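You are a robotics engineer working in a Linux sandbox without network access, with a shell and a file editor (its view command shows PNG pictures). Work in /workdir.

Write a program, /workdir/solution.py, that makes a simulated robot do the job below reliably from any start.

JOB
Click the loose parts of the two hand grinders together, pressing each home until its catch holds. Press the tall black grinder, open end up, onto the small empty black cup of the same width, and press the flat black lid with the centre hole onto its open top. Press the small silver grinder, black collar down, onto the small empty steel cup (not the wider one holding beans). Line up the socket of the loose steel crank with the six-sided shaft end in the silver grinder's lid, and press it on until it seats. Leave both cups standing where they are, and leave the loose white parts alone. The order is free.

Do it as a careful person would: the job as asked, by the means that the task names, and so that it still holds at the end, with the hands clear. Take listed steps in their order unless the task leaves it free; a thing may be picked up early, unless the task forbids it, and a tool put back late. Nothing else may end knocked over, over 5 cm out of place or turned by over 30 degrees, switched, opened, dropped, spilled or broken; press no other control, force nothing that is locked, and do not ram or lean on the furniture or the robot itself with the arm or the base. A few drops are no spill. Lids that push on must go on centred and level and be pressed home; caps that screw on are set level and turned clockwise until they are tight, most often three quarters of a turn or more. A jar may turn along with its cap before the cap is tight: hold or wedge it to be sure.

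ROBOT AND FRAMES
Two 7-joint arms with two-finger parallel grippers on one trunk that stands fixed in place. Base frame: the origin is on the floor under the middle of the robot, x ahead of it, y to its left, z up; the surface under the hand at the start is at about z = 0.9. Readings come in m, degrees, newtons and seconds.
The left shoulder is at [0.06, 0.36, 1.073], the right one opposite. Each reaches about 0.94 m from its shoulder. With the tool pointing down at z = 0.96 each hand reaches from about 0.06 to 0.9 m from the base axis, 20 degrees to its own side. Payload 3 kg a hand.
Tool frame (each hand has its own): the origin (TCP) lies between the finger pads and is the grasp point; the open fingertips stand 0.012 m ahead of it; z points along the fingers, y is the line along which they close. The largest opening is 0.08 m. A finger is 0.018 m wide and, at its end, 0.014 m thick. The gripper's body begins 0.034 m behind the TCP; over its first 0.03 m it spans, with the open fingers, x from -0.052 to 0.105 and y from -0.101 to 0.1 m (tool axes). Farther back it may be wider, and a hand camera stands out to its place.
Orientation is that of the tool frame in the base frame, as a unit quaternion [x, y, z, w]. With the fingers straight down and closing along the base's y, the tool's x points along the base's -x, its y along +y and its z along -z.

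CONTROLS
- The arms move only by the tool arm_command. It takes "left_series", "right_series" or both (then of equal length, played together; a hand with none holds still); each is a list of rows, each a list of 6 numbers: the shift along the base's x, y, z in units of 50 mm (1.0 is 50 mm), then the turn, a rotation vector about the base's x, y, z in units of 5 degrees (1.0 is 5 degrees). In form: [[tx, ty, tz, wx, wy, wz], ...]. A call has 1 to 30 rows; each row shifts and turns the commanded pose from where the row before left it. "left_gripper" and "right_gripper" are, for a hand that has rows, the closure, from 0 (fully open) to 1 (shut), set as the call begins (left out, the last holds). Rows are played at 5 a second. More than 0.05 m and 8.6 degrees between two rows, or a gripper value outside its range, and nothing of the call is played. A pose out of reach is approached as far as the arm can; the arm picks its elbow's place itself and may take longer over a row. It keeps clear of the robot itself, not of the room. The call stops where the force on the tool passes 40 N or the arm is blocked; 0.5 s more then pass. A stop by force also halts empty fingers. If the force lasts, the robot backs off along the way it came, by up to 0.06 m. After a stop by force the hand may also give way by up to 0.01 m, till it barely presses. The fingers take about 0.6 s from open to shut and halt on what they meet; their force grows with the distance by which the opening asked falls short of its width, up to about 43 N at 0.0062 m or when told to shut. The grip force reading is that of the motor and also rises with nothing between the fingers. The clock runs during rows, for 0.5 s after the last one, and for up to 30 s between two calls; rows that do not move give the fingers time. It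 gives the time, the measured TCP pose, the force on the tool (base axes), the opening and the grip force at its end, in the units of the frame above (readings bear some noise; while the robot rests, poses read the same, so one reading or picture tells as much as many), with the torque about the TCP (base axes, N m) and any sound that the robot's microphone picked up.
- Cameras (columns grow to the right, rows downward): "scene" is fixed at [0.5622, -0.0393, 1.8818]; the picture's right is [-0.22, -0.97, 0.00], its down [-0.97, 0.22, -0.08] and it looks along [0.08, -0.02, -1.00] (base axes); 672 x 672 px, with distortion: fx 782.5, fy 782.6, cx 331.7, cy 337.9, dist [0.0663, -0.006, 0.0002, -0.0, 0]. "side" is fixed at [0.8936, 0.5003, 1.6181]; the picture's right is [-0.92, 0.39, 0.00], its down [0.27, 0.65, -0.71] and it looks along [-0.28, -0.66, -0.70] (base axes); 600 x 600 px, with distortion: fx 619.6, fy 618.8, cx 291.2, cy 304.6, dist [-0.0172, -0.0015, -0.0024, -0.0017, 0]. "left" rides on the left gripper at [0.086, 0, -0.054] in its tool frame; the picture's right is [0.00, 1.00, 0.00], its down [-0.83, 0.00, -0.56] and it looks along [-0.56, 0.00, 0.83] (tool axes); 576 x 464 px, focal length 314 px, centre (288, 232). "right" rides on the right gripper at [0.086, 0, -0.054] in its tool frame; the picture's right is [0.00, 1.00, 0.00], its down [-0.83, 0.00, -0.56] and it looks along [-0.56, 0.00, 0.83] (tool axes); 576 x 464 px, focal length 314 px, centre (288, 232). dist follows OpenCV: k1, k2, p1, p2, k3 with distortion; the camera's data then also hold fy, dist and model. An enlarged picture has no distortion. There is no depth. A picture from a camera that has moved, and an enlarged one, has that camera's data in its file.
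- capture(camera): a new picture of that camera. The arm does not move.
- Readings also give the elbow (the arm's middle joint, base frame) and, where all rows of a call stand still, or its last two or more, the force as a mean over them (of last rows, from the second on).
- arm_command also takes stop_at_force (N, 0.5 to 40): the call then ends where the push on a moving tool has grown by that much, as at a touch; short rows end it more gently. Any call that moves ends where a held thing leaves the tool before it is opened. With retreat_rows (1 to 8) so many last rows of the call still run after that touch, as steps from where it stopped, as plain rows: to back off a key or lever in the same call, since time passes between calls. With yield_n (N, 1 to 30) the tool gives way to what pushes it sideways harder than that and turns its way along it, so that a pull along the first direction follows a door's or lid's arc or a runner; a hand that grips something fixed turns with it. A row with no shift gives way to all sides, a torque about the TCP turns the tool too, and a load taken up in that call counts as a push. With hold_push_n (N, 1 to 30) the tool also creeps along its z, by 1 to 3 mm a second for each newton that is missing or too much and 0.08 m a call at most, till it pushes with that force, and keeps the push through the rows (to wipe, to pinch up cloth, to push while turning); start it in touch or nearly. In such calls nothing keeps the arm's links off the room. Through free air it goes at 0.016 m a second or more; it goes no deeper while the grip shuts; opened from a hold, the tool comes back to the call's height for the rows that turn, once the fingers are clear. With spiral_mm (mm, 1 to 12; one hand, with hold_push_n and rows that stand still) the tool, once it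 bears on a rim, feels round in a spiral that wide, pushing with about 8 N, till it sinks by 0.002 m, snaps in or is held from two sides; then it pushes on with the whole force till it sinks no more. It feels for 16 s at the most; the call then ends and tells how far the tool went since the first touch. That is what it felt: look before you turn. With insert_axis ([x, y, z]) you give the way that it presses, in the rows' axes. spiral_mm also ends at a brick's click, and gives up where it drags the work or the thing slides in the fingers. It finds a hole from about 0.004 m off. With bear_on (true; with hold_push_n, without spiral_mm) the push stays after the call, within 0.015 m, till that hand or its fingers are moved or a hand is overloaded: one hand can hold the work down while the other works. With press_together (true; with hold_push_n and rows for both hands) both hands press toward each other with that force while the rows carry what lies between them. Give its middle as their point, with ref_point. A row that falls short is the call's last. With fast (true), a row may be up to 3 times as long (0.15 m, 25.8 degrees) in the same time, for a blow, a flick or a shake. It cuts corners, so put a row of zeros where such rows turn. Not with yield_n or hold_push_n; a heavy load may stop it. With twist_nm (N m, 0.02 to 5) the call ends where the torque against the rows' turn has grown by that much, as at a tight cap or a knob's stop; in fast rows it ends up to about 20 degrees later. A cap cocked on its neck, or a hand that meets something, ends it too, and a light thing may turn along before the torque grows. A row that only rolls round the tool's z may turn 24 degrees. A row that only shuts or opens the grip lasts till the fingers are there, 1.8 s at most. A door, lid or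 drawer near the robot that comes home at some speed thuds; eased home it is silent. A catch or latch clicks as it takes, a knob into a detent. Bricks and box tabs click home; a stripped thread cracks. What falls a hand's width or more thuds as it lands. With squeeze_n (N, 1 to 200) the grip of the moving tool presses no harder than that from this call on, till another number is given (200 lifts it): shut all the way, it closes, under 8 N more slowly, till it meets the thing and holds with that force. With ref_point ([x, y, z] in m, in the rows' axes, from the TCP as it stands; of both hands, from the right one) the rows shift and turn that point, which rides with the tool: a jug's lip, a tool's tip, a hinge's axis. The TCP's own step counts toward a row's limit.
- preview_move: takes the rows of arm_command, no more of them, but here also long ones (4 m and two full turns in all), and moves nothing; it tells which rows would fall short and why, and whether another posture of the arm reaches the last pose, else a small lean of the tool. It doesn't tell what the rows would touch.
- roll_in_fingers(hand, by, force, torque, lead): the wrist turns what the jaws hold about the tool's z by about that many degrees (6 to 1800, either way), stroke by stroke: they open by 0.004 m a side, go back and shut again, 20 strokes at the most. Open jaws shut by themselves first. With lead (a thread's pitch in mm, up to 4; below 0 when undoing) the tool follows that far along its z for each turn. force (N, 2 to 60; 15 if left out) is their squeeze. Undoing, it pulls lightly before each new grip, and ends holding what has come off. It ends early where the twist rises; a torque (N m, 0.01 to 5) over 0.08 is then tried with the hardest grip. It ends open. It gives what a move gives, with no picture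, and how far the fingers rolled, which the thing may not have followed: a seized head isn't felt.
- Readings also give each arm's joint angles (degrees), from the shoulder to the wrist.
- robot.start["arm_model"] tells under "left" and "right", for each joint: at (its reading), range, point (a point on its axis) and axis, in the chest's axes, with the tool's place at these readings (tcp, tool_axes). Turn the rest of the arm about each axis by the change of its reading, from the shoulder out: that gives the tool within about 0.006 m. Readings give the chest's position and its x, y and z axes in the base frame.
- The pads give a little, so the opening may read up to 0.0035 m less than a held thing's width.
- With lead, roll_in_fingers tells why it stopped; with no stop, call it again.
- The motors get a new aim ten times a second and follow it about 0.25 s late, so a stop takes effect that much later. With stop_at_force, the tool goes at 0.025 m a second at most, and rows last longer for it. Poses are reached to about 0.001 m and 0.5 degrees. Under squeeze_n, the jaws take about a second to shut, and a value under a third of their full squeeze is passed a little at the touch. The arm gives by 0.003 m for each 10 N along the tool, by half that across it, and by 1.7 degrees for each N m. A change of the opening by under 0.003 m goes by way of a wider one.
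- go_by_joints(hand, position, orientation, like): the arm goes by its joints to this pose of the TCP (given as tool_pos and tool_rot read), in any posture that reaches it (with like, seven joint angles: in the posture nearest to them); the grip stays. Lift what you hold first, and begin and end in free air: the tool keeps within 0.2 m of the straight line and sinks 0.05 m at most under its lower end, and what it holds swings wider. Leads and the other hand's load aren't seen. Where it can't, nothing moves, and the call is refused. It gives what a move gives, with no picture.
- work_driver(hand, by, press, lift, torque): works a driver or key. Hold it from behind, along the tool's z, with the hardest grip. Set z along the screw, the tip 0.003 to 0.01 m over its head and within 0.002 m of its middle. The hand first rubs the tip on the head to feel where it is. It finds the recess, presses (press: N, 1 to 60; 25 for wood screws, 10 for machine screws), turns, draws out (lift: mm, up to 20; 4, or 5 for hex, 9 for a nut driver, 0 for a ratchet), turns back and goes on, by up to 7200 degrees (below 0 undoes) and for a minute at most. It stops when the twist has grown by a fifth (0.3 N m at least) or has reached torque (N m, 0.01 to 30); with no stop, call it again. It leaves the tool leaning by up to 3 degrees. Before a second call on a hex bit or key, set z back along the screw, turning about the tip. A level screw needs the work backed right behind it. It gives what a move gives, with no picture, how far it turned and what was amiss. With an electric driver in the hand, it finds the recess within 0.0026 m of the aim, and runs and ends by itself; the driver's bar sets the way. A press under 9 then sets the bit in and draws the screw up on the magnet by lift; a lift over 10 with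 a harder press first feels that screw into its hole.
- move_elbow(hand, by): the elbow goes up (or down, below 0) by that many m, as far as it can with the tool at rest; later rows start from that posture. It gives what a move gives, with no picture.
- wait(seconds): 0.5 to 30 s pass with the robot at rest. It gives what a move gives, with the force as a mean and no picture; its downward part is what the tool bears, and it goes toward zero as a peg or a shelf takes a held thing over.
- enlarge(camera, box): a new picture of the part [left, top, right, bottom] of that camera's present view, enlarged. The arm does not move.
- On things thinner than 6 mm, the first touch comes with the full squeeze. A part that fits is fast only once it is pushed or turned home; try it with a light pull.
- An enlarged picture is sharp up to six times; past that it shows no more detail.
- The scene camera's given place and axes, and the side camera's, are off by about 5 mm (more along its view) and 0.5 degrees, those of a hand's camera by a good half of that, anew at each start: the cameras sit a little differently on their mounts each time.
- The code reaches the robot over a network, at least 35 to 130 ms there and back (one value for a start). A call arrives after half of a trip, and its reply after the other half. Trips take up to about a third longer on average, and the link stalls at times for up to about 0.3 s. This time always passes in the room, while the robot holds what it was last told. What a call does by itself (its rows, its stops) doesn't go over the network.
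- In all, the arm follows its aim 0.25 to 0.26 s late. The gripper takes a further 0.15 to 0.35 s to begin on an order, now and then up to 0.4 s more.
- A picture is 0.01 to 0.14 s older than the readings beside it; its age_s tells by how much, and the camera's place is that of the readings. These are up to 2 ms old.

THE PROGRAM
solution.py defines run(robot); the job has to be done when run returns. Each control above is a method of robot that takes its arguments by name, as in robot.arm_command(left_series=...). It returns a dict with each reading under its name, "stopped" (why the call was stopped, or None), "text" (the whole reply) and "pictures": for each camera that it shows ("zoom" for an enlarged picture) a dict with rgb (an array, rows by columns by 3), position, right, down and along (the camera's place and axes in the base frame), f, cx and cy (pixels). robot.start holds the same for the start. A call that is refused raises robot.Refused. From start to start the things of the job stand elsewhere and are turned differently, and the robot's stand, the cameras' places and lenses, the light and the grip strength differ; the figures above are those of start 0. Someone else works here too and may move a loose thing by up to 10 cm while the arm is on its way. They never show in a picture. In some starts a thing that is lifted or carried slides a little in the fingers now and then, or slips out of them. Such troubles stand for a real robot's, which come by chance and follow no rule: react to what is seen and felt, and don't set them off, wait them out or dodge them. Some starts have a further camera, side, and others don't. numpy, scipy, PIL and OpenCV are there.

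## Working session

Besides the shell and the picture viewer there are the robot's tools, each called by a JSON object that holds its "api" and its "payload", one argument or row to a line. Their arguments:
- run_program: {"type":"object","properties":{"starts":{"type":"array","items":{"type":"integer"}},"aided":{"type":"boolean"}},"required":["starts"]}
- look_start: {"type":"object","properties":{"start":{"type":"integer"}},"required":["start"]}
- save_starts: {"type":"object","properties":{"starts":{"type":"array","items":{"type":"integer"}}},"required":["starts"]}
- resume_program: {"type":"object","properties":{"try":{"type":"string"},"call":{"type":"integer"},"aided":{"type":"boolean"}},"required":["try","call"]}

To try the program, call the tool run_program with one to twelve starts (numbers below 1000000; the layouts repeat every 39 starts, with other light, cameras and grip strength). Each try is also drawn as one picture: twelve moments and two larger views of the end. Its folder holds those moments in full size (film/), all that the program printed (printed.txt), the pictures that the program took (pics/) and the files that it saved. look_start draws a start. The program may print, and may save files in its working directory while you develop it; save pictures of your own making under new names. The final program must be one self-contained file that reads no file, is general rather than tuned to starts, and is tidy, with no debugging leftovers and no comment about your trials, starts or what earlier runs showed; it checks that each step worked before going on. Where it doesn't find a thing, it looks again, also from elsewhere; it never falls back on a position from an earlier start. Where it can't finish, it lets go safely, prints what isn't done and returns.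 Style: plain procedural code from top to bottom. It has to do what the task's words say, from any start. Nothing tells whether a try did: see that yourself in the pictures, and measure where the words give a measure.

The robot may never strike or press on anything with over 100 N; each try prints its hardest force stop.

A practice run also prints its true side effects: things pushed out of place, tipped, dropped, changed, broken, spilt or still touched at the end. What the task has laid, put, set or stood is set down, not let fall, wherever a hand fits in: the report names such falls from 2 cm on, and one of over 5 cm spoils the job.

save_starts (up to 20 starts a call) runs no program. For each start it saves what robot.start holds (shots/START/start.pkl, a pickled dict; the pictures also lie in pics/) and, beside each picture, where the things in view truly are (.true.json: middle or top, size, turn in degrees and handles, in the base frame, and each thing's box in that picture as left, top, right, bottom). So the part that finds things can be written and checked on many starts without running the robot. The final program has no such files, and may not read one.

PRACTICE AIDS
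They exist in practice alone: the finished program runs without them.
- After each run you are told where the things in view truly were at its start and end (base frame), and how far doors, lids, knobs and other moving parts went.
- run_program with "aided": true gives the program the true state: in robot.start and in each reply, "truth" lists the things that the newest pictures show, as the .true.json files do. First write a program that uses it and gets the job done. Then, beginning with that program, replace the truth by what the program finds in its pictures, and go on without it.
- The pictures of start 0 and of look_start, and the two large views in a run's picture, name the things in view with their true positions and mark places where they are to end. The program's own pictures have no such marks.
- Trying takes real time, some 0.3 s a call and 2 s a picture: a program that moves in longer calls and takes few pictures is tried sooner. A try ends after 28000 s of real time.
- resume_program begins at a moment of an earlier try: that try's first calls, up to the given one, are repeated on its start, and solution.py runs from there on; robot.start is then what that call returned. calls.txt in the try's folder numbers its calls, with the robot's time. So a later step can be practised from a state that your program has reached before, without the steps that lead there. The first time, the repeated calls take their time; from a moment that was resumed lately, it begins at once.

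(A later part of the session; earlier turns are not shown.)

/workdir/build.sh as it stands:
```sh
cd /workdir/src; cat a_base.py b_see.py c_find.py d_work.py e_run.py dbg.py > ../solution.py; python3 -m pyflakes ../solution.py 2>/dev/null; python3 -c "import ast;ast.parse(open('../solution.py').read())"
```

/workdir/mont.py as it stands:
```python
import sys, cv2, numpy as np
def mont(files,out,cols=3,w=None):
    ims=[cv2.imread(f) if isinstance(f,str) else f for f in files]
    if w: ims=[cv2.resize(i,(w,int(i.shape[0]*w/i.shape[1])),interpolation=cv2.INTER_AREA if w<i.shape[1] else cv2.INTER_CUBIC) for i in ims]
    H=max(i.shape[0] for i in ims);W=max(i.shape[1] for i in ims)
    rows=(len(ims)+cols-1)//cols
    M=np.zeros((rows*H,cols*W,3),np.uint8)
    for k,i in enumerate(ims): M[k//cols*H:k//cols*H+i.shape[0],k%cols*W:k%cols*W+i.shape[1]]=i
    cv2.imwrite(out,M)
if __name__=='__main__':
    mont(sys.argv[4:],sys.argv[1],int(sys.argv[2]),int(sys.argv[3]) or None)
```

```bash
cd /workdir && cat src/c_find.py; cat src/e_run.py src/dbg.py
```

```text
# ---------------------------------------------------------------- searching the table

def lay(view, image, cells):
    """What the image shows at each cell of a grid; zero where it is out of view."""
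    return cv2.remap(image, np.clip(project(view, cells), -9, 9999).astype(np.float32), None, cv2.INTER_LINEAR)


def disc(radius):
    reach = np.arange(-int(radius), int(radius) + 1)
    return (np.hypot(*np.meshgrid(reach, reach)) <= radius).astype(np.uint8)


def slack(view):
    """How far from its true place a thing on the table may show in the view."""
    return 0.011 if view["hand"] is None else 0.0015 if view["hand"] in state["calibrated"] else 0.0045


def with_masks(view):
    """Add to a view where the fingers leave it free, where it shows bare wood, and its brightness against the wood's."""
    rows, columns = view["wood"].shape
    view["free"] = np.ones((rows, columns), np.float32)
    if view["hand"]:
        view["free"][round(0.69 * rows):, np.abs(np.arange(columns) - view["cx"]) > 0.19 * columns] = 0
    if "hidden" in view:
        view["free"][round(0.69 * rows):] = view["free"][pixels_of(view, view["hidden"])] = 0
    wood = view["wood"] * view["free"] > 0.35
    if wood.mean() < 0.02:
        return None
    view["bare"] = view["free"] * (view["wood"] > 0.55 * np.median(view["wood"][wood]))
    view["shade"] = view["light"] / np.median(view["light"][wood])
    return view


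def table_outline(views):
    """The sides of the table's top as far as it has been seen, as rows (outward normal, offset)."""
    wide = (np.subtract(AREA[0], 0.2), np.add(AREA[1], 0.4))
    cells = level_grid(*wide, state["table"], COARSE)
    bare, free = np.sum([lay(view, np.dstack([view["bare"], view["free"]]), cells) for view in views], 0).transpose(2, 0, 1)
    wood = ndimage.binary_opening((bare > 0.6 * free) & (bare > 1.5), disc(3))
    return ConvexHull(cells[wood][:, :2]).equations


def ring_map(views, height):
    """Per cell of the plane at that height: how well a round top shows there, and how bright it is."""
    offsets = np.arange(-RADIUS - FINE, RADIUS + 1.5 * FINE, FINE)
    offsets = (offsets - offsets.mean()) + 1j * (offsets - offsets.mean())[:, None]
    ring = np.exp(-((np.abs(offsets) - RADIUS + 0.0005) / FINE) ** 2)
    kernel = -ring / ring.sum() * np.exp(2j * np.angle(offsets))
    inside = disc(0.75 * RADIUS / FINE).astype(np.float32)
    cells = level_grid(*AREA, state["table"] + height, FINE)
    score, shade, count = 0, 0, 0
    for view in views:
        seen = lay(view, np.dstack([view["edges"], view["shade"], view["free"]]), cells)
        field = seen[..., 0] + 1j * seen[..., 1]
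        along_y, along_x = np.gradient((project(view, cells) @ [1, 1j]).astype(np.complex64))
        across = np.conj(1j * np.sqrt(field))
        field = -np.abs(field) * np.exp(2j * np.arctan2((across * along_y).real, (across * along_x).real))
        fit = cv2.filter2D(field.real, -1, kernel.real) + cv2.filter2D(field.imag, -1, kernel.imag)
        shows = cv2.filter2D(seen[..., 3], -1, inside / inside.sum()) > 0.95
        score = score + shows * cv2.dilate(fit, disc(slack(view) / FINE))
        shade = shade + shows * cv2.filter2D(seen[..., 2], -1, inside / inside.sum())
        count = count + shows
    return cv2.GaussianBlur(score / (count + 1), (0, 0), 1), shade / np.maximum(count, 1)


def hidden_spots(views):
    """The spots over the table through which no view sees bare wood, as far as they rest on the table."""
    masks = [cv2.erode(np.dstack([view["bare"], view["free"]]), disc(1 + 400 * slack(view))) for view in views]
    heights = state["table"] + np.arange(COARSE / 2, TALLEST, COARSE)
    spots, hidden = np.array([level_grid(*AREA, height, COARSE) for height in heights]), [False]
    for cells in spots:
        bare, seen = np.sum([lay(view, mask, cells) * over_table(view, cells)[..., None]
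                             for view, mask in zip(views, masks)], 0).transpose(2, 0, 1)
        hidden.append((bare < 0.2 * seen + 0.1) & ((seen > 1.5) | hidden[-1]))
    hidden = np.array(hidden[1:])
    low = hidden & (spots[..., 2] < state["table"] + 0.06)
    return spots[ndimage.binary_propagation(low, mask=low | ndimage.binary_opening(hidden, np.ones((1, 3, 3))))]


def over_table(view, spots):
    """Whether the view has the table behind the spots."""
    eye = camera_of(view)[0]
    return from_edge(eye + (spots - eye) * (eye[2] - state["table"]) / (eye[2] - spots[..., 2:])) > 0.01


def pixels_of(view, balls):
    """Where in the view the balls show."""
    mask, eye = np.zeros(view["wood"].shape, np.uint8), camera_of(view)[0]
    for ball in balls:
        radius = 1.3 * (ball[3] + slack(view)) * view["f"] / np.linalg.norm(ball[:3] - eye)
        cv2.circle(mask, np.clip(project(view, ball[:3]), -999, 9999).astype(int).tolist(), round(radius), 1, -1)
    return mask > 0


def height_map(views):
    """How high things stand on each cell: at most as high as is hidden, and about as high as the views prove.

    What hides the wood on a line of sight is at least as high as the lowest hidden spot on that line.
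    """
    spots = hidden_spots(views)
    known = [ball for name, thing in state["things"].items()
             for ball in placed(balls_of(name), thing["place"], thing["axes"])]
    heights, proven = spots[:, 2] - state["table"], np.zeros(len(spots))
    for view in views:
        size = np.array(view["bare"].shape) - 1
        pixels = tuple(np.clip(project(view, spots)[:, ::-1].round(), 0, size).astype(int).T)
        lowest = np.full(view["bare"].shape, TALLEST, np.float32)
        np.minimum.at(lowest, pixels, heights)
        thing = cv2.erode(view["free"] - view["bare"], disc(2), borderValue=0) * ~pixels_of(view, known)
        proven = np.maximum(proven, (cv2.erode(lowest, disc(5)) * thing)[pixels] * over_table(view, spots))
    most, least = np.zeros((2, *level_grid(*AREA, 0, COARSE).shape[:2]), np.float32)
    cells = tuple(((spots[:, :2] - AREA[0]) / COARSE).round().astype(int).T[::-1])
    np.maximum.at(most, cells, heights + COARSE / 2)
    np.maximum.at(least, cells, proven)
    return np.minimum(most, 1.4 * cv2.dilate(least, disc(0.03 / COARSE)) + 0.025)


def unexplained(heights):
    """The height map without the things whose places are known."""
    columns, cells = obstacles(), level_grid(*AREA, 0, COARSE)
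    aside = np.linalg.norm(cells[..., None, :2] - columns[:, :2], axis=3) - columns[:, 2]
    return heights * (aside.min(2, initial=1) > 0.012)


def rests_of(name):
    """The ways in which a part can lie along the table's x: its axes and its origin's height."""
    if name == "crank":
        return [(turn("y", CRANK_PITCH), HEIGHT[name])] + [(turn("YX", [-2.5, roll]), 0.0067) for roll in (-89, 89)]
    return [(turn("y", 90), RADIUS)] if "grinder" in name else []


def footprint_matches(name, covered):
    """The poses of rest at which the part's footprint best matches the covered cells of the table; the best first."""
    offsets, matches = level_grid([-25 * COARSE] * 2, [25.5 * COARSE] * 2, 0, COARSE), []
    for rest, height in rests_of(name):
        cells = level_grid(*AREA, state["table"] + height, COARSE)
        for axes in [turn("z", heading) @ rest for heading in range(0, 360, 6)]:
            balls = placed(balls_of(name), np.zeros(3), axes)
            aside = (np.linalg.norm(offsets[..., None, :2] - balls[:, :2], axis=3) - balls[:, 3]).min(2)
            inside, around = aside < 0.002, np.abs(aside - 0.016) < 0.008
            match = cv2.filter2D(covered, -1, inside / inside.sum() - around / around.sum())
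            for row, column in np.argwhere((match > 0.35) & (match == cv2.dilate(match, disc(4)))):
                matches.append((match[row, column], cells[row, column], axes))
    poses = []
    for _, place, axes in sorted(matches, key=lambda match: -match[0]):
        if all(np.linalg.norm(place - other[0]) > 0.04 or angle_between(axes, other[1]) > 40 for other in poses):
            poses.append((place, axes))
    return poses


def find_lying(robot, name, covered):
    """Look closely at the likeliest of the covered patches till the part is found lying on one."""
    guesses = [guess for guess in footprint_matches(name, covered.astype(np.float32))
               if min(np.linalg.norm(guess[0] - shoulder) for shoulder in SHOULDER.values()) < 1]
    for _ in range(3):
        if not guesses:
            return
        middles = np.array([place + axes @ middle_of(name) for place, axes in guesses])
        near = np.linalg.norm(middles - middles[0], axis=1) < 0.04
        hand = HANDS[int(middles[0, 1] < 0)]
        park(robot, HANDS[hand == "left"])
        calibrate(robot, hand)
        poses = [guesses[index] for index in np.flatnonzero(near)[:8]]
        if viewpoints(hand, middles[0]) and measure_lying(robot, hand, name, poses, bearing(hand, middles[0])):
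            return
        guesses = [guesses[index] for index in np.flatnonzero(~near)]


def find_top(views, name, earlier):
    """Find the thing's round top and note its place, and that of all that is joined to it."""
    score, shade = ring_map(views, standing_height(name))
    cells = level_grid(*AREA, state["table"] + standing_height(name), FINE)
    score[(shade < SHADE[name][0]) | (shade > SHADE[name][1])] *= 0.5
    for other, thing in state["things"].items():
        score[np.linalg.norm((cells - thing["place"])[..., :2], axis=2) < 0.04 * (other != "crank")] = 0
    ranked = score.copy()
    for other, place in state["doubts"]:
        ranked[np.linalg.norm(cells - place, axis=2) < 0.02 * (other == name)] *= 0.8
    best = np.unravel_index(np.argmax(ranked * (score > 0.3)), score.shape)
    print("   found", name, cells[best].round(3), score[best].round(2), shade[best].round(2))  #DBG
    if score[best] <= 0.3:
        return
    for part in stack_of(name):
        thing = earlier.get(part)
        if not thing or np.linalg.norm(thing["place"][:2] - cells[best][:2]) > 0.008 or thing["axes"][2, 2] < 0.5:
            thing = {"place": np.r_[cells[best][:2], state["table"] + standing_height(part)],
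                     "axes": thing["axes"] if thing and part == "crank" else np.eye(3)}
        state["things"][part] = thing


def stack_of(name):
    """The thing and all that is joined to it."""
    stack = {name}
    for part in 2 * list(SEAT.keys() - state["loose"]):
        if stack & {part, SEAT[part]}:
            stack |= {part, SEAT[part]}
    return stack


def map_room(heights):
    """Note for every spot over the table how far it is from what the height map shows."""
    levels = np.arange(0, TALLEST + 0.12, COARSE)[:, None, None]
    free = levels >= heights * ndimage.binary_opening(heights > 0, np.ones((2, 2)))
    free[0, 0, 0] = False
    state["room"] = (ndimage.distance_transform_edt(free) - 0.5) * COARSE


def look_from(robot, hand, poses):
    views = []
    for place, axes in poses:
        place = place + 0.01 * whim() * state["random"].uniform(-1, 1, 3) * [1, 1, 0]
        travel(robot, hand, within_reach(hand, place, axes), axes)
        views.append(capture(robot, hand))
    return views


def survey(robot):
    """Find the things of the job, however they lie, and map what else stands on the table."""
    for hand in HANDS:
        if np.linalg.norm(tool_pose(hand)[0][:2] - SHOULDER[hand][:2]) > 0.34:
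            rise(robot, hand)
    for hand in HANDS:
        park(robot, hand)
    views = [capture(robot, camera) for camera in state["lens"] if camera not in HANDS]
    for hand, side in zip(HANDS, (1, -1)):
        set_jaws(robot, hand, 0.08)
        views += look_from(robot, hand, [(np.array([x, side * y, state["table"] + 0.345]), attitude(side * heading, lean))
                                         for x, y, heading, lean in LOOKOUTS])
        park(robot, hand)
    views = [view for view in map(with_masks, views) if view]
    state["outline"] = table_outline(views)
    earlier, state["things"] = state["things"], {}
    for name in bare_tops():
        find_top(views, name, earlier)
    heights = unexplained(height_map(views))
    map_room(heights)
    for name in ("black grinder", "silver grinder", "crank"):
        if name in state["loose"] and name not in state["things"]:
            find_lying(robot, name, (heights > 0) & ~state["clutter"])
            heights = unexplained(heights)
            map_room(heights)
    if len(state["things"]) == len(HEIGHT):
        state["clutter"] = heights > 0


def follow_seat(robot, hand):
    """Look for the seat of the held part round its last place; say whether it was found."""
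    name = SEAT[state["held"][hand]["name"]]
    rise(robot, hand)
    place = np.r_[tool_pose(hand)[0][:2], state["table"] + TALLEST + 0.06]
    axes = attitude(tool_angles(hand, *tool_pose(hand))[0], -10)
    views = look_from(robot, hand, [(place + axes @ [0, side, 0], axes) for side in (-0.07, 0, 0.07)])
    for view in views:
        view["hidden"] = placed(state["held"][hand]["balls"], *view["tool"])
    earlier = {part: state["things"].pop(part, None) for part in stack_of(name)}
    find_top([view for view in map(with_masks, views) if view], name, earlier)
    return name in state["things"]


# ---------------------------------------------------------------- the job

def begin(robot):
    shape = level_grid(*AREA, 0, COARSE).shape[:2]
    state.update(reply=robot.start, lens=robot.start["pictures"], clicks=0, table=0.9, tables=[], things={},
                 loose=set(SEAT), held=dict.fromkeys(HANDS), mount={hand: np.zeros(6) for hand in HANDS},
                 calibrated=set(), clutter=np.zeros(shape, bool), doubts=[], setbacks=0,
                 random=np.random.default_rng(0))
    state["aim"] = {hand: tool_pose(hand) for hand in HANDS}
    map_room(np.zeros(shape))


def holding_hand():
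    return next((hand for hand in HANDS if state["held"][hand]), None)


def work(robot):
    """Find the things and join them; raises at the first step that does not work."""
    hand = holding_hand()
    if hand and follow_seat(robot, hand) and state["held"][hand]["aside"] is None:
        fit_in(robot, hand)
    elif hand:
        put_down(robot, hand)
    survey(robot)
    for name in open_jobs():
        if "grinder" not in name and is_fallen(name):
            set_upright(robot, name)
    for _ in range(8):
        if not state["loose"]:
            return
        choice = next_choice()
        fetch(robot, choice)
        (fit_in if choice["aside"] is None else put_down)(robot, choice["hand"])
    raise RuntimeError("the parts were only moved about")


def finish(robot):
    """Let go of what is still held, bring both hands clear, and tell what is not done."""
    for hand in HANDS:
        try:
            if state["held"][hand]:
                put_down(robot, hand)
        except (RuntimeError, robot.Refused) as trouble:
            print(trouble)
        if state["held"][hand]:
            lower(robot, hand, tool_pose(hand)[0][2] - state["table"], 4, step=0.005)
            release(robot, hand)
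        try:
            rise(robot, hand)
            park(robot, hand)
        except (RuntimeError, robot.Refused) as trouble:
            print(trouble)
    for name in sorted(state["loose"]):
        print(f"not done: the {name} is not on the {SEAT[name]}")


def run(robot):
    begin(robot)
    while state["loose"] and state["setbacks"] < 8:
        try:
            work(robot)
        except (RuntimeError, robot.Refused) as trouble:
            print("ERR", trouble)
            state["setbacks"] += 1
    finish(robot)
    capture(robot, "scene"); print("END", state["loose"], state["setbacks"], state["clicks"], " " * 3000)  #DBG
import pickle, os  #DBG
np.set_printoptions(precision=4, suppress=True, linewidth=200)  #DBG
def trace(hand, r, options):  #DBG
    extra = [l[:150] for l in r['text'].split('\n') if not l.startswith(('time_s', 'left_', 'right_', 'chest', 'stopped')) and 'joints allow' not in l]  #DBG
    print(f"{r['time_s']:.1f}", hand[0], *r[hand + '_tool_pos'], tool_angles(hand, *tool_pose(hand)).round(1), 'F', *r[hand + '_contact_force'], 'T', *r[hand + '_torque'], 'g', r[hand + '_finger_gap'], 'e', ((tool_pose(hand)[0] - state['aim'][hand][0]) * 1000).round(1), options or '', (r['stopped'] or '')[:330], extra or '')  #DBG
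def keep(view):  #DBG
    state['n'] = state.get('n', 0) + 1  #DBG
    view['id'] = state['n']  #DBG
    d = dict(view, truth=state['truth'], mount={k: v.copy() for k, v in state['mount'].items()}, table=state['table'], time=state['reply']['time_s'], held=pickle.loads(pickle.dumps(state['held'])), things=pickle.loads(pickle.dumps(state['things'])), gap=view['hand'] and opening_of(view['hand']))  #DBG
    d['rest'] = {k: state[k] for k in ('loose', 'clutter', 'outline', 'tables', 'calibrated', 'doubts', 'setbacks') if k in state}  #DBG
    d['rest']['heights'] = (state['room'] < 0).sum(0).astype(np.uint8)  #DBG
    d['rgb'] = cv2.imencode('.png', view['rgb'])[1]  #DBG
    pickle.dump(d, open(f"view_{state['n']:03d}.pkl", 'wb'))  #DBG
TN={'black grinder':'tall coffee grinder','silver grinder':'small coffee grinder','lid':'tall grinder lid','crank':'small grinder crank handle'}  #DBG
def true_grip(hand):  #DBG
    p, A = held_pose(hand)  #DBG
    return [('TRUE', ((np.array(t['centre']) - p) @ A * 1000).round(1), t.get('yaw'), t.get('tilt')) for t in state['truth'] or [] if t['name'] == TN[state['held'][hand]['name']]]  #DBG
def show(robot, hand, name):  #DBG
    for t in state['truth'] or []:  #DBG
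        if t['name'] == TN[name]: print('   TRUE', name, state['n'], t['centre'], t.get('yaw'), t.get('tilt'))  #DBG
```

```bash
cd /workdir && cat src/d_work.py
```

```text
# ---------------------------------------------------------------- choosing a grip

def fingertip(lean, inset):
    """A point on the fingertips' end, in the tool frame, that nears their lowest edge as the tool leans."""
    return np.array([np.clip(lean * 0.0004, inset - FINGER_WIDTH / 2, FINGER_WIDTH / 2 - inset), 0, FINGERTIP])


def grips_of(name, aside):
    """The tool's poses in the part's frame from which the jaws hold it well and leave its joint free."""
    if "grinder" in name and is_fallen(name) and aside:
        return [(-depth * UP, attitude(0, lean)) for depth in (0.015, 0.045, 0.075) for lean in (75, 90, 105, 120)]
    if "grinder" in name:
        return [(-0.018 * UP, attitude(0, lean)) for lean in (range(45, 66, 5) if is_fallen(name) else range(0, 36, 5))]
    if is_fallen(name):
        return []
    target, leans = ([0, 0, -0.0068], range(-45, 16, 5)) if name == "lid" else ([0.002, 0, -0.0055], range(-25, 41, 5))
    return [(target - attitude(0, lean) @ fingertip(lean, 0.002), attitude(0, lean)) for lean in leans]


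def lean_of(axes):
    return np.degrees(np.arctan2(-axes[2, 0], -axes[2, 2]))


def tool_for(grip, place, axes):
    """The tool's pose at which a part in this grip has the given pose."""
    return place + axes @ grip[0], axes @ grip[1]


def grip_on(tool, place, axes):
    return (tool[0] - place) @ axes, axes.T @ tool[1]


def held_pose(hand):
    (place, axes), grip = tool_pose(hand), state["held"][hand]["grip"]
    return place - axes @ grip[1].T @ grip[0], axes @ grip[1].T


def load_of(name, grip):
    """Balls in the tool frame that cover a part in this grip."""
    return placed(balls_of(name), -grip[0] @ grip[1], grip[1].T)


def cheapest(hand, name, grip, poses, columns, load=None, wider=0):
    """Of the poses that the part may have, the one that suits the arm best: (cost, pose)."""
    best = (np.inf, None)
    for pose in poses:
        low, axes = tool_for(grip, *pose)
        high = low + 0.045 * UP
        if not in_reach(hand, high, axes) or not in_reach(hand, low, axes):
            continue
        room = min(clearance(hand, spot, axes, columns, WIDTH[name] + 0.02 + wider, load) for spot in (low, high))
        twist = abs(tool_angles(hand, low, axes)[0] - bearing(hand, low))
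        cost = 3000 * max(0, 0.025 - room) + 0.03 * twist + 300 * max(0, stretch(hand, high, axes) - 0.66) + whim()
        if room > 0.003 and cost < best[0]:
            best = (cost, pose)
    return best


ANY_TURN = np.array([turn("z", heading) for heading in range(0, 360, 12)])


def home_of(name):
    """Where the part's origin is once it is pressed home."""
    return state["things"][SEAT[name]]["place"] + RISE[name] * UP


def best_pick(hand, name, grip, wider=0):
    place, axes = state["things"][name]["place"], state["things"][name]["axes"]
    turns = [axes] if name == "crank" or abs(axes[2, 2]) < 0.5 else [heading @ axes for heading in ANY_TURN]
    return cheapest(hand, name, grip, [(place, axes) for axes in turns], obstacles(without=[name]), wider=wider)


def best_put(hand, name, grip):
    shaft = state["things"][SEAT[name]]["axes"]
    turns = [shaft @ turn("z", heading) for heading in range(0, 360, 60)] if name == "crank" else ANY_TURN
    return cheapest(hand, name, grip, [(home_of(name), axes) for axes in turns],
                    obstacles(without=[name, SEAT[name]]), load_of(name, grip))


def best_rest(hand, name, grip, spot, lying):
    """The best pose for the part on the table, its middle at the spot; a lying grinder gets its top to the arm."""
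    rest, height = rests_of(name)[0] if lying or name == "crank" else (np.eye(3), HEIGHT[name])
    poses = [(np.r_[spot - (axes @ middle_of(name))[:2], state["table"] + height], axes) for axes in ANY_TURN @ rest
             if not lying or axes[:2, 2] @ (SHOULDER[hand][:2] - spot) > 0.7 * np.linalg.norm(SHOULDER[hand][:2] - spot)]
    return cheapest(hand, name, grip, poses, obstacles(without=[name]), load_of(name, grip))


def plan(name, hands=HANDS, aside=None):
    """The hand, grip and poses with which the part is best brought to its seat, or to a spot aside."""
    plans = []
    for hand in hands:
        for grip in grips_of(name, aside is not None):
            cost, pick = best_pick(hand, name, grip)
            if pick is None:
                continue
            put_cost, put = (best_put(hand, name, grip) if aside is None
                             else best_rest(hand, name, grip, aside, is_fallen(name)))
            lean = lean_of(grip[1]) if aside is None else lean_of(pick[1] @ grip[1])
            if put is not None:
                plans.append({"name": name, "hand": hand, "grip": grip, "pick": pick, "put": put, "aside": aside,
                              "cost": cost + put_cost + 0.4 * abs(lean)})
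    return min(plans, key=lambda one: one["cost"], default=None)


def cost_after(choice):
    """What the choice and the cheapest way to finish after it cost together."""
    name, things, loose = choice["name"], state["things"], state["loose"]
    state["things"] = {**things, name: dict(zip(("place", "axes"), choice["put"]))}
    state["loose"] = loose - {name} if choice["aside"] is None else loose
    early_crank = 20 * (name == "crank" and bool(state["loose"]))
    cost = choice["cost"] + early_crank + best_choice()[0]
    state["things"], state["loose"] = things, loose
    return cost


def open_jobs():
    """The loose parts whose places, and whose seats' places, are known."""
    return [name for name in sorted(state["loose"]) if name in state["things"] and SEAT[name] in state["things"]]


def best_choice():
    """The cost of the cheapest order for the loose parts, and the plan for the first of them."""
    choices = [plan(name) for name in open_jobs() if SEAT[name] not in state["loose"]]
    costs = [(cost_after(choice), choice) for choice in choices if choice]
    return min(costs, key=lambda one: one[0], default=(1000 * len(open_jobs()), None))


def free_places(name, near):
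    """Spots on the table with room round them for the part; the best first."""
    spots = level_grid(*AREA, state["table"], 0.02).reshape(-1, 3)
    room = np.minimum(gaps_to(obstacles(without=[name]), np.c_[spots, np.zeros(len(spots))]), from_edge(spots) - 0.03)
    reach = np.min([np.linalg.norm(spots - shoulder, axis=1) for shoulder in SHOULDER.values()], 0)
    worth = np.minimum(room, 0.12) - 0.1 * np.linalg.norm((spots - near)[:, :2], axis=1) - np.maximum(reach - 0.75, 0)
    places = []
    for spot in spots[np.argsort(-worth)[:200], :2]:
        if all(np.linalg.norm(spot - place) > 0.08 for place in places):
            places.append(spot)
    return places


def next_choice():
    """The plan for the next move: a part to its seat or, where it would be hemmed in, to a free place."""
    costs = [best_choice()]
    if costs[0][0] > 150:
        choices = [plan(name, aside=spot) for name in open_jobs()
                   for spot in free_places(name, state["things"][name]["place"])[:2]]
        costs += [(cost_after(choice) + 50, choice) for choice in choices if choice]
    cost, choice = min(costs, key=lambda one: one[0])
    if not choice:
        raise RuntimeError("no loose part can be reached")
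    print("PLAN", choice["name"], choice["hand"], round(lean_of(choice["grip"][1])), round(choice["cost"]), round(cost), choice["aside"])  #DBG
    return choice


# ---------------------------------------------------------------- taking a part

def look_again(robot, hand, name):
    """Follow a thing that is a little off its known place, and say if it was; raises if it is gone."""
    thing = state["things"][name]

    def outline(eye):
        if name in state["loose"]:
            return edges_of(name, eye)
        return np.vstack([top_edges(name), wall_edges(RADIUS, -0.012, 0, eye)])

    view = close_up_of(robot, hand, outline, thing["place"], thing["axes"], 0.012)
    place, axes, score, stay = fit_outline([view], outline, thing["place"], thing["axes"],
                                           [0.012, 0.012, 0, 0, 0, 6 * (name == "crank" or is_fallen(name))])
    print("   again", name, view["id"], ((place - thing["place"]) * 1000).round(2), round(angle_between(axes, thing["axes"]), 1), round(score, 2), round(stay, 2))  #DBG
    if score < 0.2:
        raise doubt(name, "is no longer where it was")
    moved = np.linalg.norm(place - thing["place"]) > (0.003 if name in state["loose"] else 0.0013) and stay < 0.6 * score
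    if moved:
        thing["place"], thing["axes"] = place, axes
    if name == "silver grinder" and name not in state["loose"] and (moved or not thing.get("shaft known")):
        measure_shaft([view])
        return True
    return moved


def grasp(robot, hand, name, grip, axes, aside=None):
    """Close the jaws on the part below them, which is turned as the axes say, and lift it."""
    thing = state["things"][name]
    place, tool_axes = tool_for(grip, thing["place"], axes)
    if lower(robot, hand, tool_pose(hand)[0][2] - place[2] - 0.003, 6, step=0.005):
        raise RuntimeError(f"the fingers met something on their way to the {name}")
    settle(robot, hand, place, tool_axes)
    set_jaws(robot, hand, 0)
    if abs(opening_of(hand) - WIDTH[name]) > 0.003:
        set_jaws(robot, hand, WIDTH[name] + 0.02)
        raise RuntimeError(f"the jaws did not close on the {name}")
    place, tool_axes = grip_on(tool_pose(hand), thing["place"], axes)
    grip = place * [1, 0, 1], attitude(0, lean_of(tool_axes))
    held = {"name": name, "grip": grip, "balls": load_of(name, grip), "aside": aside, "lying": is_fallen(name),
            "width": WIDTH[name], "skew": (np.zeros(3), np.eye(3))}
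    state["held"][hand] = held
    del state["things"][name]
    place, axes, _, _ = fit_held(robot, hand, 0.001, 1)
    held["skew"] = grip_on((place, axes), *held_pose(hand))
    lift(robot, hand, 0.03)
    check_load(hand)


def take(robot, choice):
    """Go over the part, see that it is still there, and take it up as planned."""
    name, hand = choice["name"], choice["hand"]
    place, axes = tool_for(choice["grip"], *choice["pick"])
    travel(robot, hand, place + 0.045 * UP, axes)
    set_jaws(robot, hand, WIDTH[name] + 0.02)
    if look_again(robot, hand, name):
        raise RuntimeError(f"the {name} has moved")
    grasp(robot, hand, name, choice["grip"], choice["pick"][1], choice["aside"])


def fetch(robot, choice):
    """Measure a part and its seat, and take the part up."""
    name, hand = choice["name"], choice["hand"]
    park(robot, HANDS[hand == "left"])
    set_jaws(robot, hand, 0.08)
    calibrate(robot, hand)
    heading = tool_angles(hand, *tool_for(choice["grip"], *choice["pick"]))[0]
    if choice["aside"] is None:
        views = measure_top(robot, hand, SEAT[name], heading)
        if name == "crank":
            measure_shaft(views)
    if name != "crank" and not is_fallen(name):
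        measure_top(robot, hand, name, heading)
    elif not measure_lying(robot, hand, name, [choice["pick"]], heading):
        raise doubt(name, "is not where it was seen")
    choice = plan(name, [hand], choice["aside"])
    if not choice:
        raise RuntimeError(f"no grip on the {name} is in reach")
    take(robot, choice)


def fit_held(robot, hand, slide, tilt):
    """Fit the held part's outline, skewed as the camera saw it when it was taken, to a new picture."""
    held = state["held"][hand]
    (place, axes), (skew_place, skew_axes) = held_pose(hand), held["skew"]

    def outline(eye):
        return edges_of(held["name"], eye) @ skew_axes.T + [skew_place, np.zeros(3)]

    view = close_up_of(robot, hand, outline, place, axes, slide + 0.002)
    fit = fit_outline([view], outline, place, axes, [slide, 0.0003, slide, 0.2, tilt, 0.2], tool_pose(hand)[1])
    slide = fit[0] - TIP[held["name"]] * fit[1][:, 2] - place + TIP[held["name"]] * axes[:, 2]  #DBG
    print("   grip", held["name"], view["id"], "tip", (slide @ axes * 1000).round(2), "turn", Rotation.from_matrix(axes.T @ fit[1]).as_rotvec(degrees=True).round(1), round(fit[2], 2), round(fit[3], 2), true_grip(hand))  #DBG
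    return fit


def check_grip(robot, hand):
    """See how the part sits in the fingers; if it has slid, take its new grip and return True."""
    held = state["held"][hand]
    place, axes, score, stay = fit_held(robot, hand, 0.01, 15)
    if stay > 0.8 * score:
        return False
    print("SLID")  #DBG
    held["grip"] = grip_on(tool_pose(hand), place, axes)
    held["balls"] = load_of(held["name"], held["grip"])
    return True


# ---------------------------------------------------------------- making a joint

def bring(robot, hand):
    """Carry the part over its seat and check both once more; return how the part is to be turned."""
    held = state["held"][hand]
    name = held["name"]
    for _ in range(4):
        _, pose = best_put(hand, name, held["grip"])
        if pose is None:
            break
        place, axes = tool_for(held["grip"], *pose)
        ahead = np.cross(axes[:, 1], UP) * (0.0005 * max(0, -lean_of(axes)) - 0.0025 * max(0, lean_of(axes) - 35))
        travel(robot, hand, place + ahead + (TIP[name] - RISE[name] + 0.03) * UP, axes)
        if not check_grip(robot, hand) and not look_again(robot, hand, SEAT[name]):
            return pose[1]
    put_down(robot, hand)
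    raise RuntimeError(f"the {name} cannot be brought to its seat in this grip")


def tip_offset(hand):
    """Where the held part's leading end is against its place at home."""
    name, (place, axes) = state["held"][hand]["name"], held_pose(hand)
    return place - TIP[name] * (axes[:, 2] - UP) - home_of(name)


def feel_in(robot, hand, axes, clicks):
    """Sink the part into its seat and say whether it went in.

    Each landing on the rim makes that spot an unlikely place for the opening, and the
    next try goes where the opening is then most likely to be.
    """
    held = state["held"][hand]
    name, grip = held["name"], held["grip"]
    way = TIP[name] - RISE[name]
    tip = (-TIP[name] * UP - grip[0]) @ grip[1]
    spots = level_grid([-0.003, -0.003], [0.00305, 0.00305], 0, 0.0001)
    odds, above = (1 + (spots ** 2).sum(2) / 0.0007 ** 2) ** -2, way + 0.004
    for _ in range(14):
        aim = spots.reshape(-1, 3)[ndimage.gaussian_filter(odds, 4).argmax()]
        settle(robot, hand, *tool_for(grip, home_of(name) + aim + above * UP, axes), point=tip)
        if not creep(robot, hand, above + 0.006):
            raise RuntimeError(f"the {name} found no seat under it")
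        landing = tip_offset(hand)
        print("FEEL", name, (aim * 1000).round(1), (landing * 1000).round(1))  #DBG
        if state["clicks"] > clicks or landing[2] < 0.6 * way:
            return True
        odds *= 1 - 0.85 * np.exp(-(np.linalg.norm((spots - landing)[..., :2], axis=2) / 0.0006) ** 4)
        above = max(landing[2], way - 0.001) + 0.0025
        lift(robot, hand, 0.003)
    return False


def press(robot, hand, clicks, forces, way):
    """Press straight down, harder each time, till more than so many clicks have been heard."""
    for force in forces:
        lower(robot, hand, way + 0.0006 * force, force)
        print("PRESS", force, (tool_pose(hand)[0] * 1000).round(1), state["clicks"] - clicks)  #DBG
        if state["clicks"] > clicks:
            return True
    return False


def release(robot, hand):
    """Open the jaws, note where the part stays, and rise clear of it."""
    name, (place, axes) = state["held"][hand]["name"], held_pose(hand)
    state["things"][name] = {"place": place, "axes": axes if name == "crank" or axes[2, 2] < 0.5 else np.eye(3)}
    state["held"][hand] = None
    set_jaws(robot, hand, WIDTH[name] + 0.02)
    lift(robot, hand, 0.04 if "grinder" in name else 0.02)


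def put_down(robot, hand):
    """Set the held part down on a free place of the table."""
    held = state["held"][hand]
    name = held["name"]
    for spot in [held["aside"]] * (held["aside"] is not None) + free_places(name, tool_pose(hand)[0]):
        _, pose = best_rest(hand, name, held["grip"], spot, held["lying"])
        if pose is not None:
            break
    else:
        raise RuntimeError(f"there is no free place for the {name}")
    for _ in range(3):
        travel(robot, hand, *tool_for(held["grip"], pose[0] + 0.03 * UP, pose[1]))
        if not check_grip(robot, hand):
            break
    creep(robot, hand, 0.06)
    release(robot, hand)


def press_with_fingertips(robot, hand, name, clicks):
    """Push a part that is already in its seat the rest of the way, with shut fingers on its middle."""
    axes = state["aim"][hand][1]
    place = state["things"][name]["place"] - axes @ fingertip(lean_of(axes), 0)
    set_jaws(robot, hand, 0)
    settle(robot, hand, place + 0.006 * UP, axes)
    home = press(robot, hand, clicks, (12, 20, 30), 0.012)
    print("HOME", name, ((tool_pose(hand)[0] + axes @ fingertip(lean_of(axes), 0) - home_of(name)) * 1000).round(1), home)  #DBG
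    lift(robot, hand, 0.03)
    return home


def press_home(robot, hand, axes, clicks):
    """Press the part that has entered its seat and let it go; if it does not click, hold it again."""
    name, grip = state["held"][hand]["name"], state["held"][hand]["grip"]
    clicked = press(robot, hand, clicks, (12, 20, 30) if "grinder" in name else (8,), 0.008)
    print("LEFT", name, (tip_offset(hand) * 1000).round(1))  #DBG
    if not clicked and ("grinder" in name or tip_offset(hand)[2] > 0.5 * (TIP[name] - RISE[name])):
        return False
    release(robot, hand)
    if "grinder" in name or press_with_fingertips(robot, hand, name, clicks):
        return True
    set_jaws(robot, hand, WIDTH[name] + 0.02)
    grasp(robot, hand, name, grip, axes)
    return False


def fit_in(robot, hand):
    """Bring the held part to its seat and press it in till its catch clicks."""
    name = state["held"][hand]["name"]
    for _ in range(3):
        axes, clicks = bring(robot, hand), state["clicks"]
        if feel_in(robot, hand, axes, clicks) and press_home(robot, hand, axes, clicks):
            state["things"][name]["place"][2] = home_of(name)[2]
            state["loose"].remove(name)
            print("DONE", name)  #DBG
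            return
        lift(robot, hand, 0.025)
    put_down(robot, hand)
    raise RuntimeError(f"the {name} did not go home")


# ---------------------------------------------------------------- righting a fallen crank or lid

def righting_plan(name):
    """The hand, the tool's pose to pinch a fallen crank's knob or an upturned lid, and its pose with that upright."""
    place, axes = state["things"][name]["place"], state["things"][name]["axes"]
    pinch = place + axes @ (KNOB + 0.004 * UP if name == "crank" else np.zeros(3))
    heading = np.degrees(np.arctan2(axes[1, 2], axes[0, 2])) if name == "crank" else 0
    upright = (KNOB, attitude(180, 30 - CRANK_PITCH)) if name == "crank" else (0.004 * UP, attitude(0, 30))
    plans = []
    for hand in HANDS:
        picks = []
        for lean in range(-45, 1, 5):
            tool_axes = attitude(heading, lean)
            low = np.r_[pinch[:2], state["table"] + 0.001 - tool_axes[2] @ fingertip(2 * lean, 0)]
            grip = grip_on((low + (name == "lid") * np.array([0.006, 0, 0]) * np.sin(np.radians(-lean)), tool_axes),
                           place, axes)
            cost, pose = best_pick(hand, name, grip, 0.012 * (name == "crank"))
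            if pose is not None:
                picks.append((cost + 2 * lean, tool_for(grip, *pose)))
        for spot in free_places(name, place)[:4] if picks else []:
            cost, pose = best_rest(hand, name, upright, spot, False)
            if pose is not None:
                pick_cost, pick = min(picks, key=lambda one: one[0])
                plans.append((pick_cost + cost + 50 * np.linalg.norm(spot - place[:2]), hand, pick, tool_for(upright, *pose)))
    return min(plans, key=lambda one: one[0], default=[None])[1:]


def set_upright(robot, name):
    """Pinch the part lightly, tip it up and drag it down over the table, so that it swings round between the pads."""
    found = righting_plan(name)
    if not found:
        return
    hand, pick, (place, axes) = found
    park(robot, HANDS[hand == "left"])
    travel(robot, hand, pick[0] + 0.045 * UP, pick[1])
    width = KNOB_SIZE[0] if name == "crank" else WIDTH[name]
    set_jaws(robot, hand, width + 0.016)
    if look_again(robot, hand, name) or lower(robot, hand, 0.045, 6, step=0.005):
        raise RuntimeError(f"the {name} is not as it was seen")
    set_jaws(robot, hand, 0, squeeze=12)
    del state["things"][name]
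    hanging, start = (0.125, 0.12) if name == "crank" else (0.045, 0.05)
    back = np.cross(UP, axes[:, 1])
    lift(robot, hand, hanging - 0.015)
    state["held"][hand] = {"name": name, "balls": np.array([[0, 0, 0, hanging - 0.028]]), "width": width - 0.008}
    try:
        travel(robot, hand, np.r_[(place - start * back)[:2], state["table"] + hanging], axes)
        for _ in range(20):
            if tool_pose(hand)[0][2] < place[2] + 0.003:
                break
            play(robot, hand, [np.r_[0.0016 * back, 0, 0, 0]] * 5, hold_push_n=4, insert_axis=[0, 0, -1])
    finally:
        state["held"][hand] = None
        set_jaws(robot, hand, width + 0.016)
    raise RuntimeError(f"the {name} has been turned over and has to be found again")
```

```bash
cd /workdir && ls runs/023_start0 runs/023_start0/film; cat lg.sh; cat dv.py res.py ed.py; sed -n '/^END/,$p' runs/023_start0/printed.txt | head -30
```

```text
runs/023_start0:
calls.txt
film
film.png
pics
printed.txt
solution.py
view_001.pkl
view_002.pkl
view_003.pkl
view_004.pkl
view_005.pkl
view_006.pkl
view_007.pkl
view_008.pkl
view_009.pkl
view_010.pkl
view_011.pkl
view_012.pkl
view_013.pkl
view_014.pkl
view_015.pkl
view_016.pkl
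view_017.pkl
view_018.pkl
view_019.pkl
view_020.pkl
view_021.pkl
view_022.pkl
view_023.pkl
view_024.pkl
view_025.pkl
view_026.pkl
view_027.pkl
view_028.pkl
view_029.pkl
view_030.pkl
view_031.pkl
view_032.pkl
view_033.pkl
view_034.pkl
view_035.pkl
view_036.pkl
view_037.pkl
view_038.pkl
view_039.pkl
view_040.pkl
view_041.pkl
view_042.pkl
view_043.pkl
view_044.pkl
view_045.pkl
view_046.pkl
view_047.pkl
view_048.pkl
view_049.pkl
view_050.pkl
view_051.pkl
view_052.pkl
view_053.pkl
view_054.pkl
view_055.pkl
view_056.pkl
view_057.pkl
view_058.pkl
view_059.pkl
view_060.pkl
view_061.pkl
view_062.pkl
view_063.pkl
view_064.pkl

runs/023_start0/film:
00_0s.png
01_14s.png
02_43s.png
03_74s.png
04_96s.png
05_153s.png
06_198s.png
07_245s.png
08_291s.png
09_349s.png
10_435s.png
11_478s.png
# the non-motion lines of a run's print-out
grep -v '^[0-9.]* [lr] ' runs/$1/printed.txt | grep -v '^$' | grep -v '^   rim\|^SURVEY' | sed 's/array//; s/  */ /g; s/ grinder//; s/\[ /[/g' | cut -c1-${2:-150}
# loads the current sources into this namespace for offline work
import sys, glob, pickle, json, os
for _f in ('a_base','b_see','c_find','d_work'):
    if os.path.exists(f'/workdir/src/{_f}.py'): exec(''.join(l for l in open(f'/workdir/src/{_f}.py') if '#DBG' not in l or 'state["found"]' in l or (os.environ.get('V') and 'print' in l)))
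np.set_printoptions(precision=4,suppress=True,linewidth=200)
from mont import mont
def rundir(run): return f'/workdir/runs/{run}' if os.path.isdir(f'/workdir/runs/{run}') else glob.glob(f'/workdir/runs/{run}*')[0]
def getv(run,i=None):
    f=run if i is None else f'{rundir(run)}/view_{i:03d}.pkl'
    d=pickle.load(open(f,'rb')); d['rgb']=cv2.imdecode(d['rgb'],1)
    state.update(mount=d['mount'],table=d['table'],things=d['things'],held=d['held'])
    return with_maps(d)
def tru(d,name):
    for t in d['truth'] or []:
        if t['name']==name: return t
def oview(d,O,U,V,ur,vr,s=12,tick=5):
    u=np.arange(ur[0]*s,ur[1]*s)/s/1000; v=np.arange(vr[1]*s,vr[0]*s,-1)/s/1000
    P=np.array(O)+u[None,:,None]*np.array(U)+v[:,None,None]*np.array(V)
    uv=project(d,P).astype(np.float32)
    im=cv2.remap(d['rgb'][:,:,::-1].copy(),uv[...,0],uv[...,1],cv2.INTER_CUBIC)
    for a in range(ur[0],ur[1]):
        if a%tick==0:
            cv2.putText(im,str(a),((a-ur[0])*s-8,12),0,.4,(255,0,0))
            for b in range(vr[0],vr[1]):
                if b%tick==0: cv2.circle(im,((a-ur[0])*s,(vr[1]-b)*s),1,(0,0,255),-1)
    for b in range(vr[0],vr[1]):
        if b%tick==0: cv2.putText(im,str(b),(0,(vr[1]-b)*s+4),0,.4,(255,0,0))
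    return im
def draw(d,pts=(),pix=(),k=1):
    im=cv2.resize(d['rgb'][:,:,::-1].copy(),None,fx=k,fy=k,interpolation=cv2.INTER_CUBIC)
    for q,c in [(project(d,p),(255,0,255)) for p in pts]+[(p,(0,255,0)) for p in pix]:
        for u in np.reshape(q,(-1,2)):
            if np.isfinite(u).all() and np.abs(u).max()<1e4: cv2.circle(im,tuple(((u+.5)*k*16-8).astype(int).tolist()),16,c,-1,cv2.LINE_AA,4)
    cv2.putText(im,str(d.get('id')),(5,25),0,.8,(255,255,0),2)
    return im
# python3 res.py RUN VIEW [extra.py]: prints the call to resume at, and builds a solution that restores the state of that view
import sys,pickle,re,subprocess
run,vid=sys.argv[1],int(sys.argv[2])
f=f'/workdir/runs/{run}/view_{vid:03d}.pkl'; d=pickle.load(open(f,'rb'))
calls=[l.split() for l in open(f'/workdir/runs/{run}/calls.txt') if l[0].isdigit()]
c=[x for x in calls if x[3]=='arm_command' and float(x[1])<=d['time']+0.051][-1]
print('resume',run,'call',c)
subprocess.run('sh build.sh',shell=True)
s=open('solution.py').read()+f'''
def init(robot):
    d=pickle.load(open({f!r},'rb'))
    state.update(reply=robot.start,mount=d['mount'],table=d['table'],things=d['things'],held=d['held'],clicks=0,calibrated={{h for h in HANDS if d['mount'][h].any()}},tables=[d['table']],n=100,clutter=np.zeros((0,4)),loose=set(SEAT))
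    state['ground']=[t['place'][:2] for t in d['things'].values()]
    state['loose']={{n for n in SEAT if n not in d['things'] or d['things'][n]['place'][2]<0.905+HEIGHT[n]}}
    state.update(d.get('rest',{{}}))
    state['aim']={{h:tool_pose(h) for h in HANDS}}
    state['lens']={{h:robot.capture(camera=h)['pictures'][h] for h in HANDS}}
    state['resumed']=True
'''
if len(sys.argv)>3: s+=open(sys.argv[3]).read()
open('solution.py','w').write(s)
import re
def sub(path,old,new,count=1):
    s=open(path).read()
    assert old in s,(path,old[:60])
    open(path,'w').write(s.replace(old,new,count))
def redef(path,name,new):
    s=open(path).read()
    start=re.search(r'^def '+name+r'\(',s,re.M).start()
    end=re.search(r'\n\n\n(?=\S)|\Z',s[start:]).start()+start
    if new.strip(): s=s[:start]+new.strip('\n')+(s[end:] if end<len(s) else '\n')
    else: s=s[:start]+s[end:].lstrip('\n')
    open(path,'w').write(s)
A,B,C,D,E=['/workdir/src/'+n+'.py' for n in ('a_base','b_see','c_find','d_work','e_run')]
END set() 0 4                                                                                                                                                                                                                                                                                                                                                                                                                                                                                                                                                                                                                                                                                                                                                                                                                                                                                                                                                                                                                                                                                                                                                                                                                                                                                                                                                                                                                           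                                                                                                                                                                                                                                                                                                                                                                                                                                                                                                                                                                                                                                                                                                                                                                                                                                                                                                                                                                                                                                                                                                                                                                                                                                                                                                                                                                                                                                                                                                                                                                                                                                                                                              
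```

View /workdir/runs/023_start0/film.png

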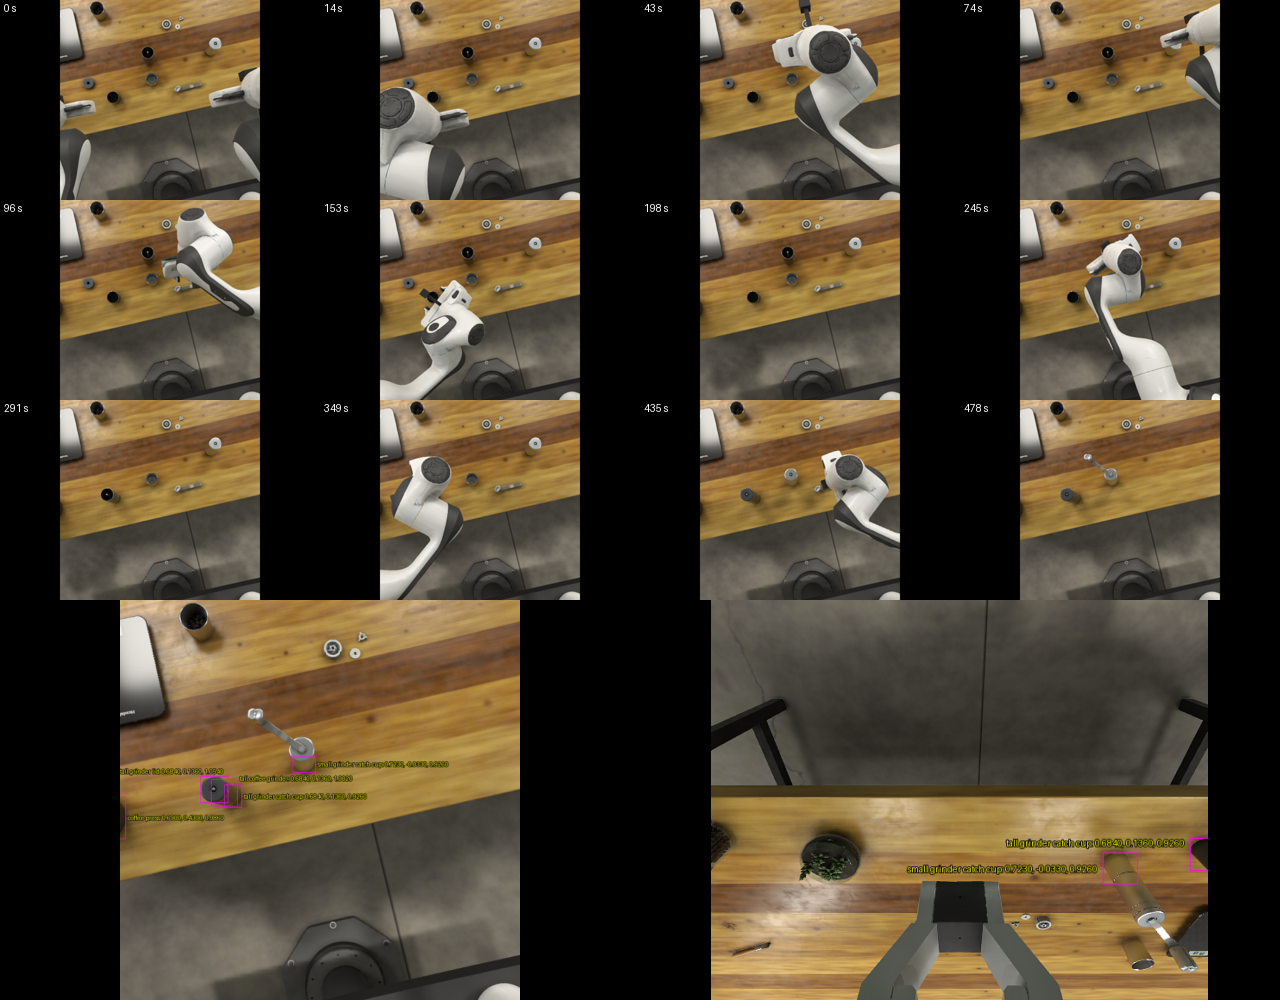

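```bash
cd /workdir && df -h . | tail -1; du -sh runs
```

```text
/dev/vda        252G  2.0G   80G   3% /
498M	runs
```

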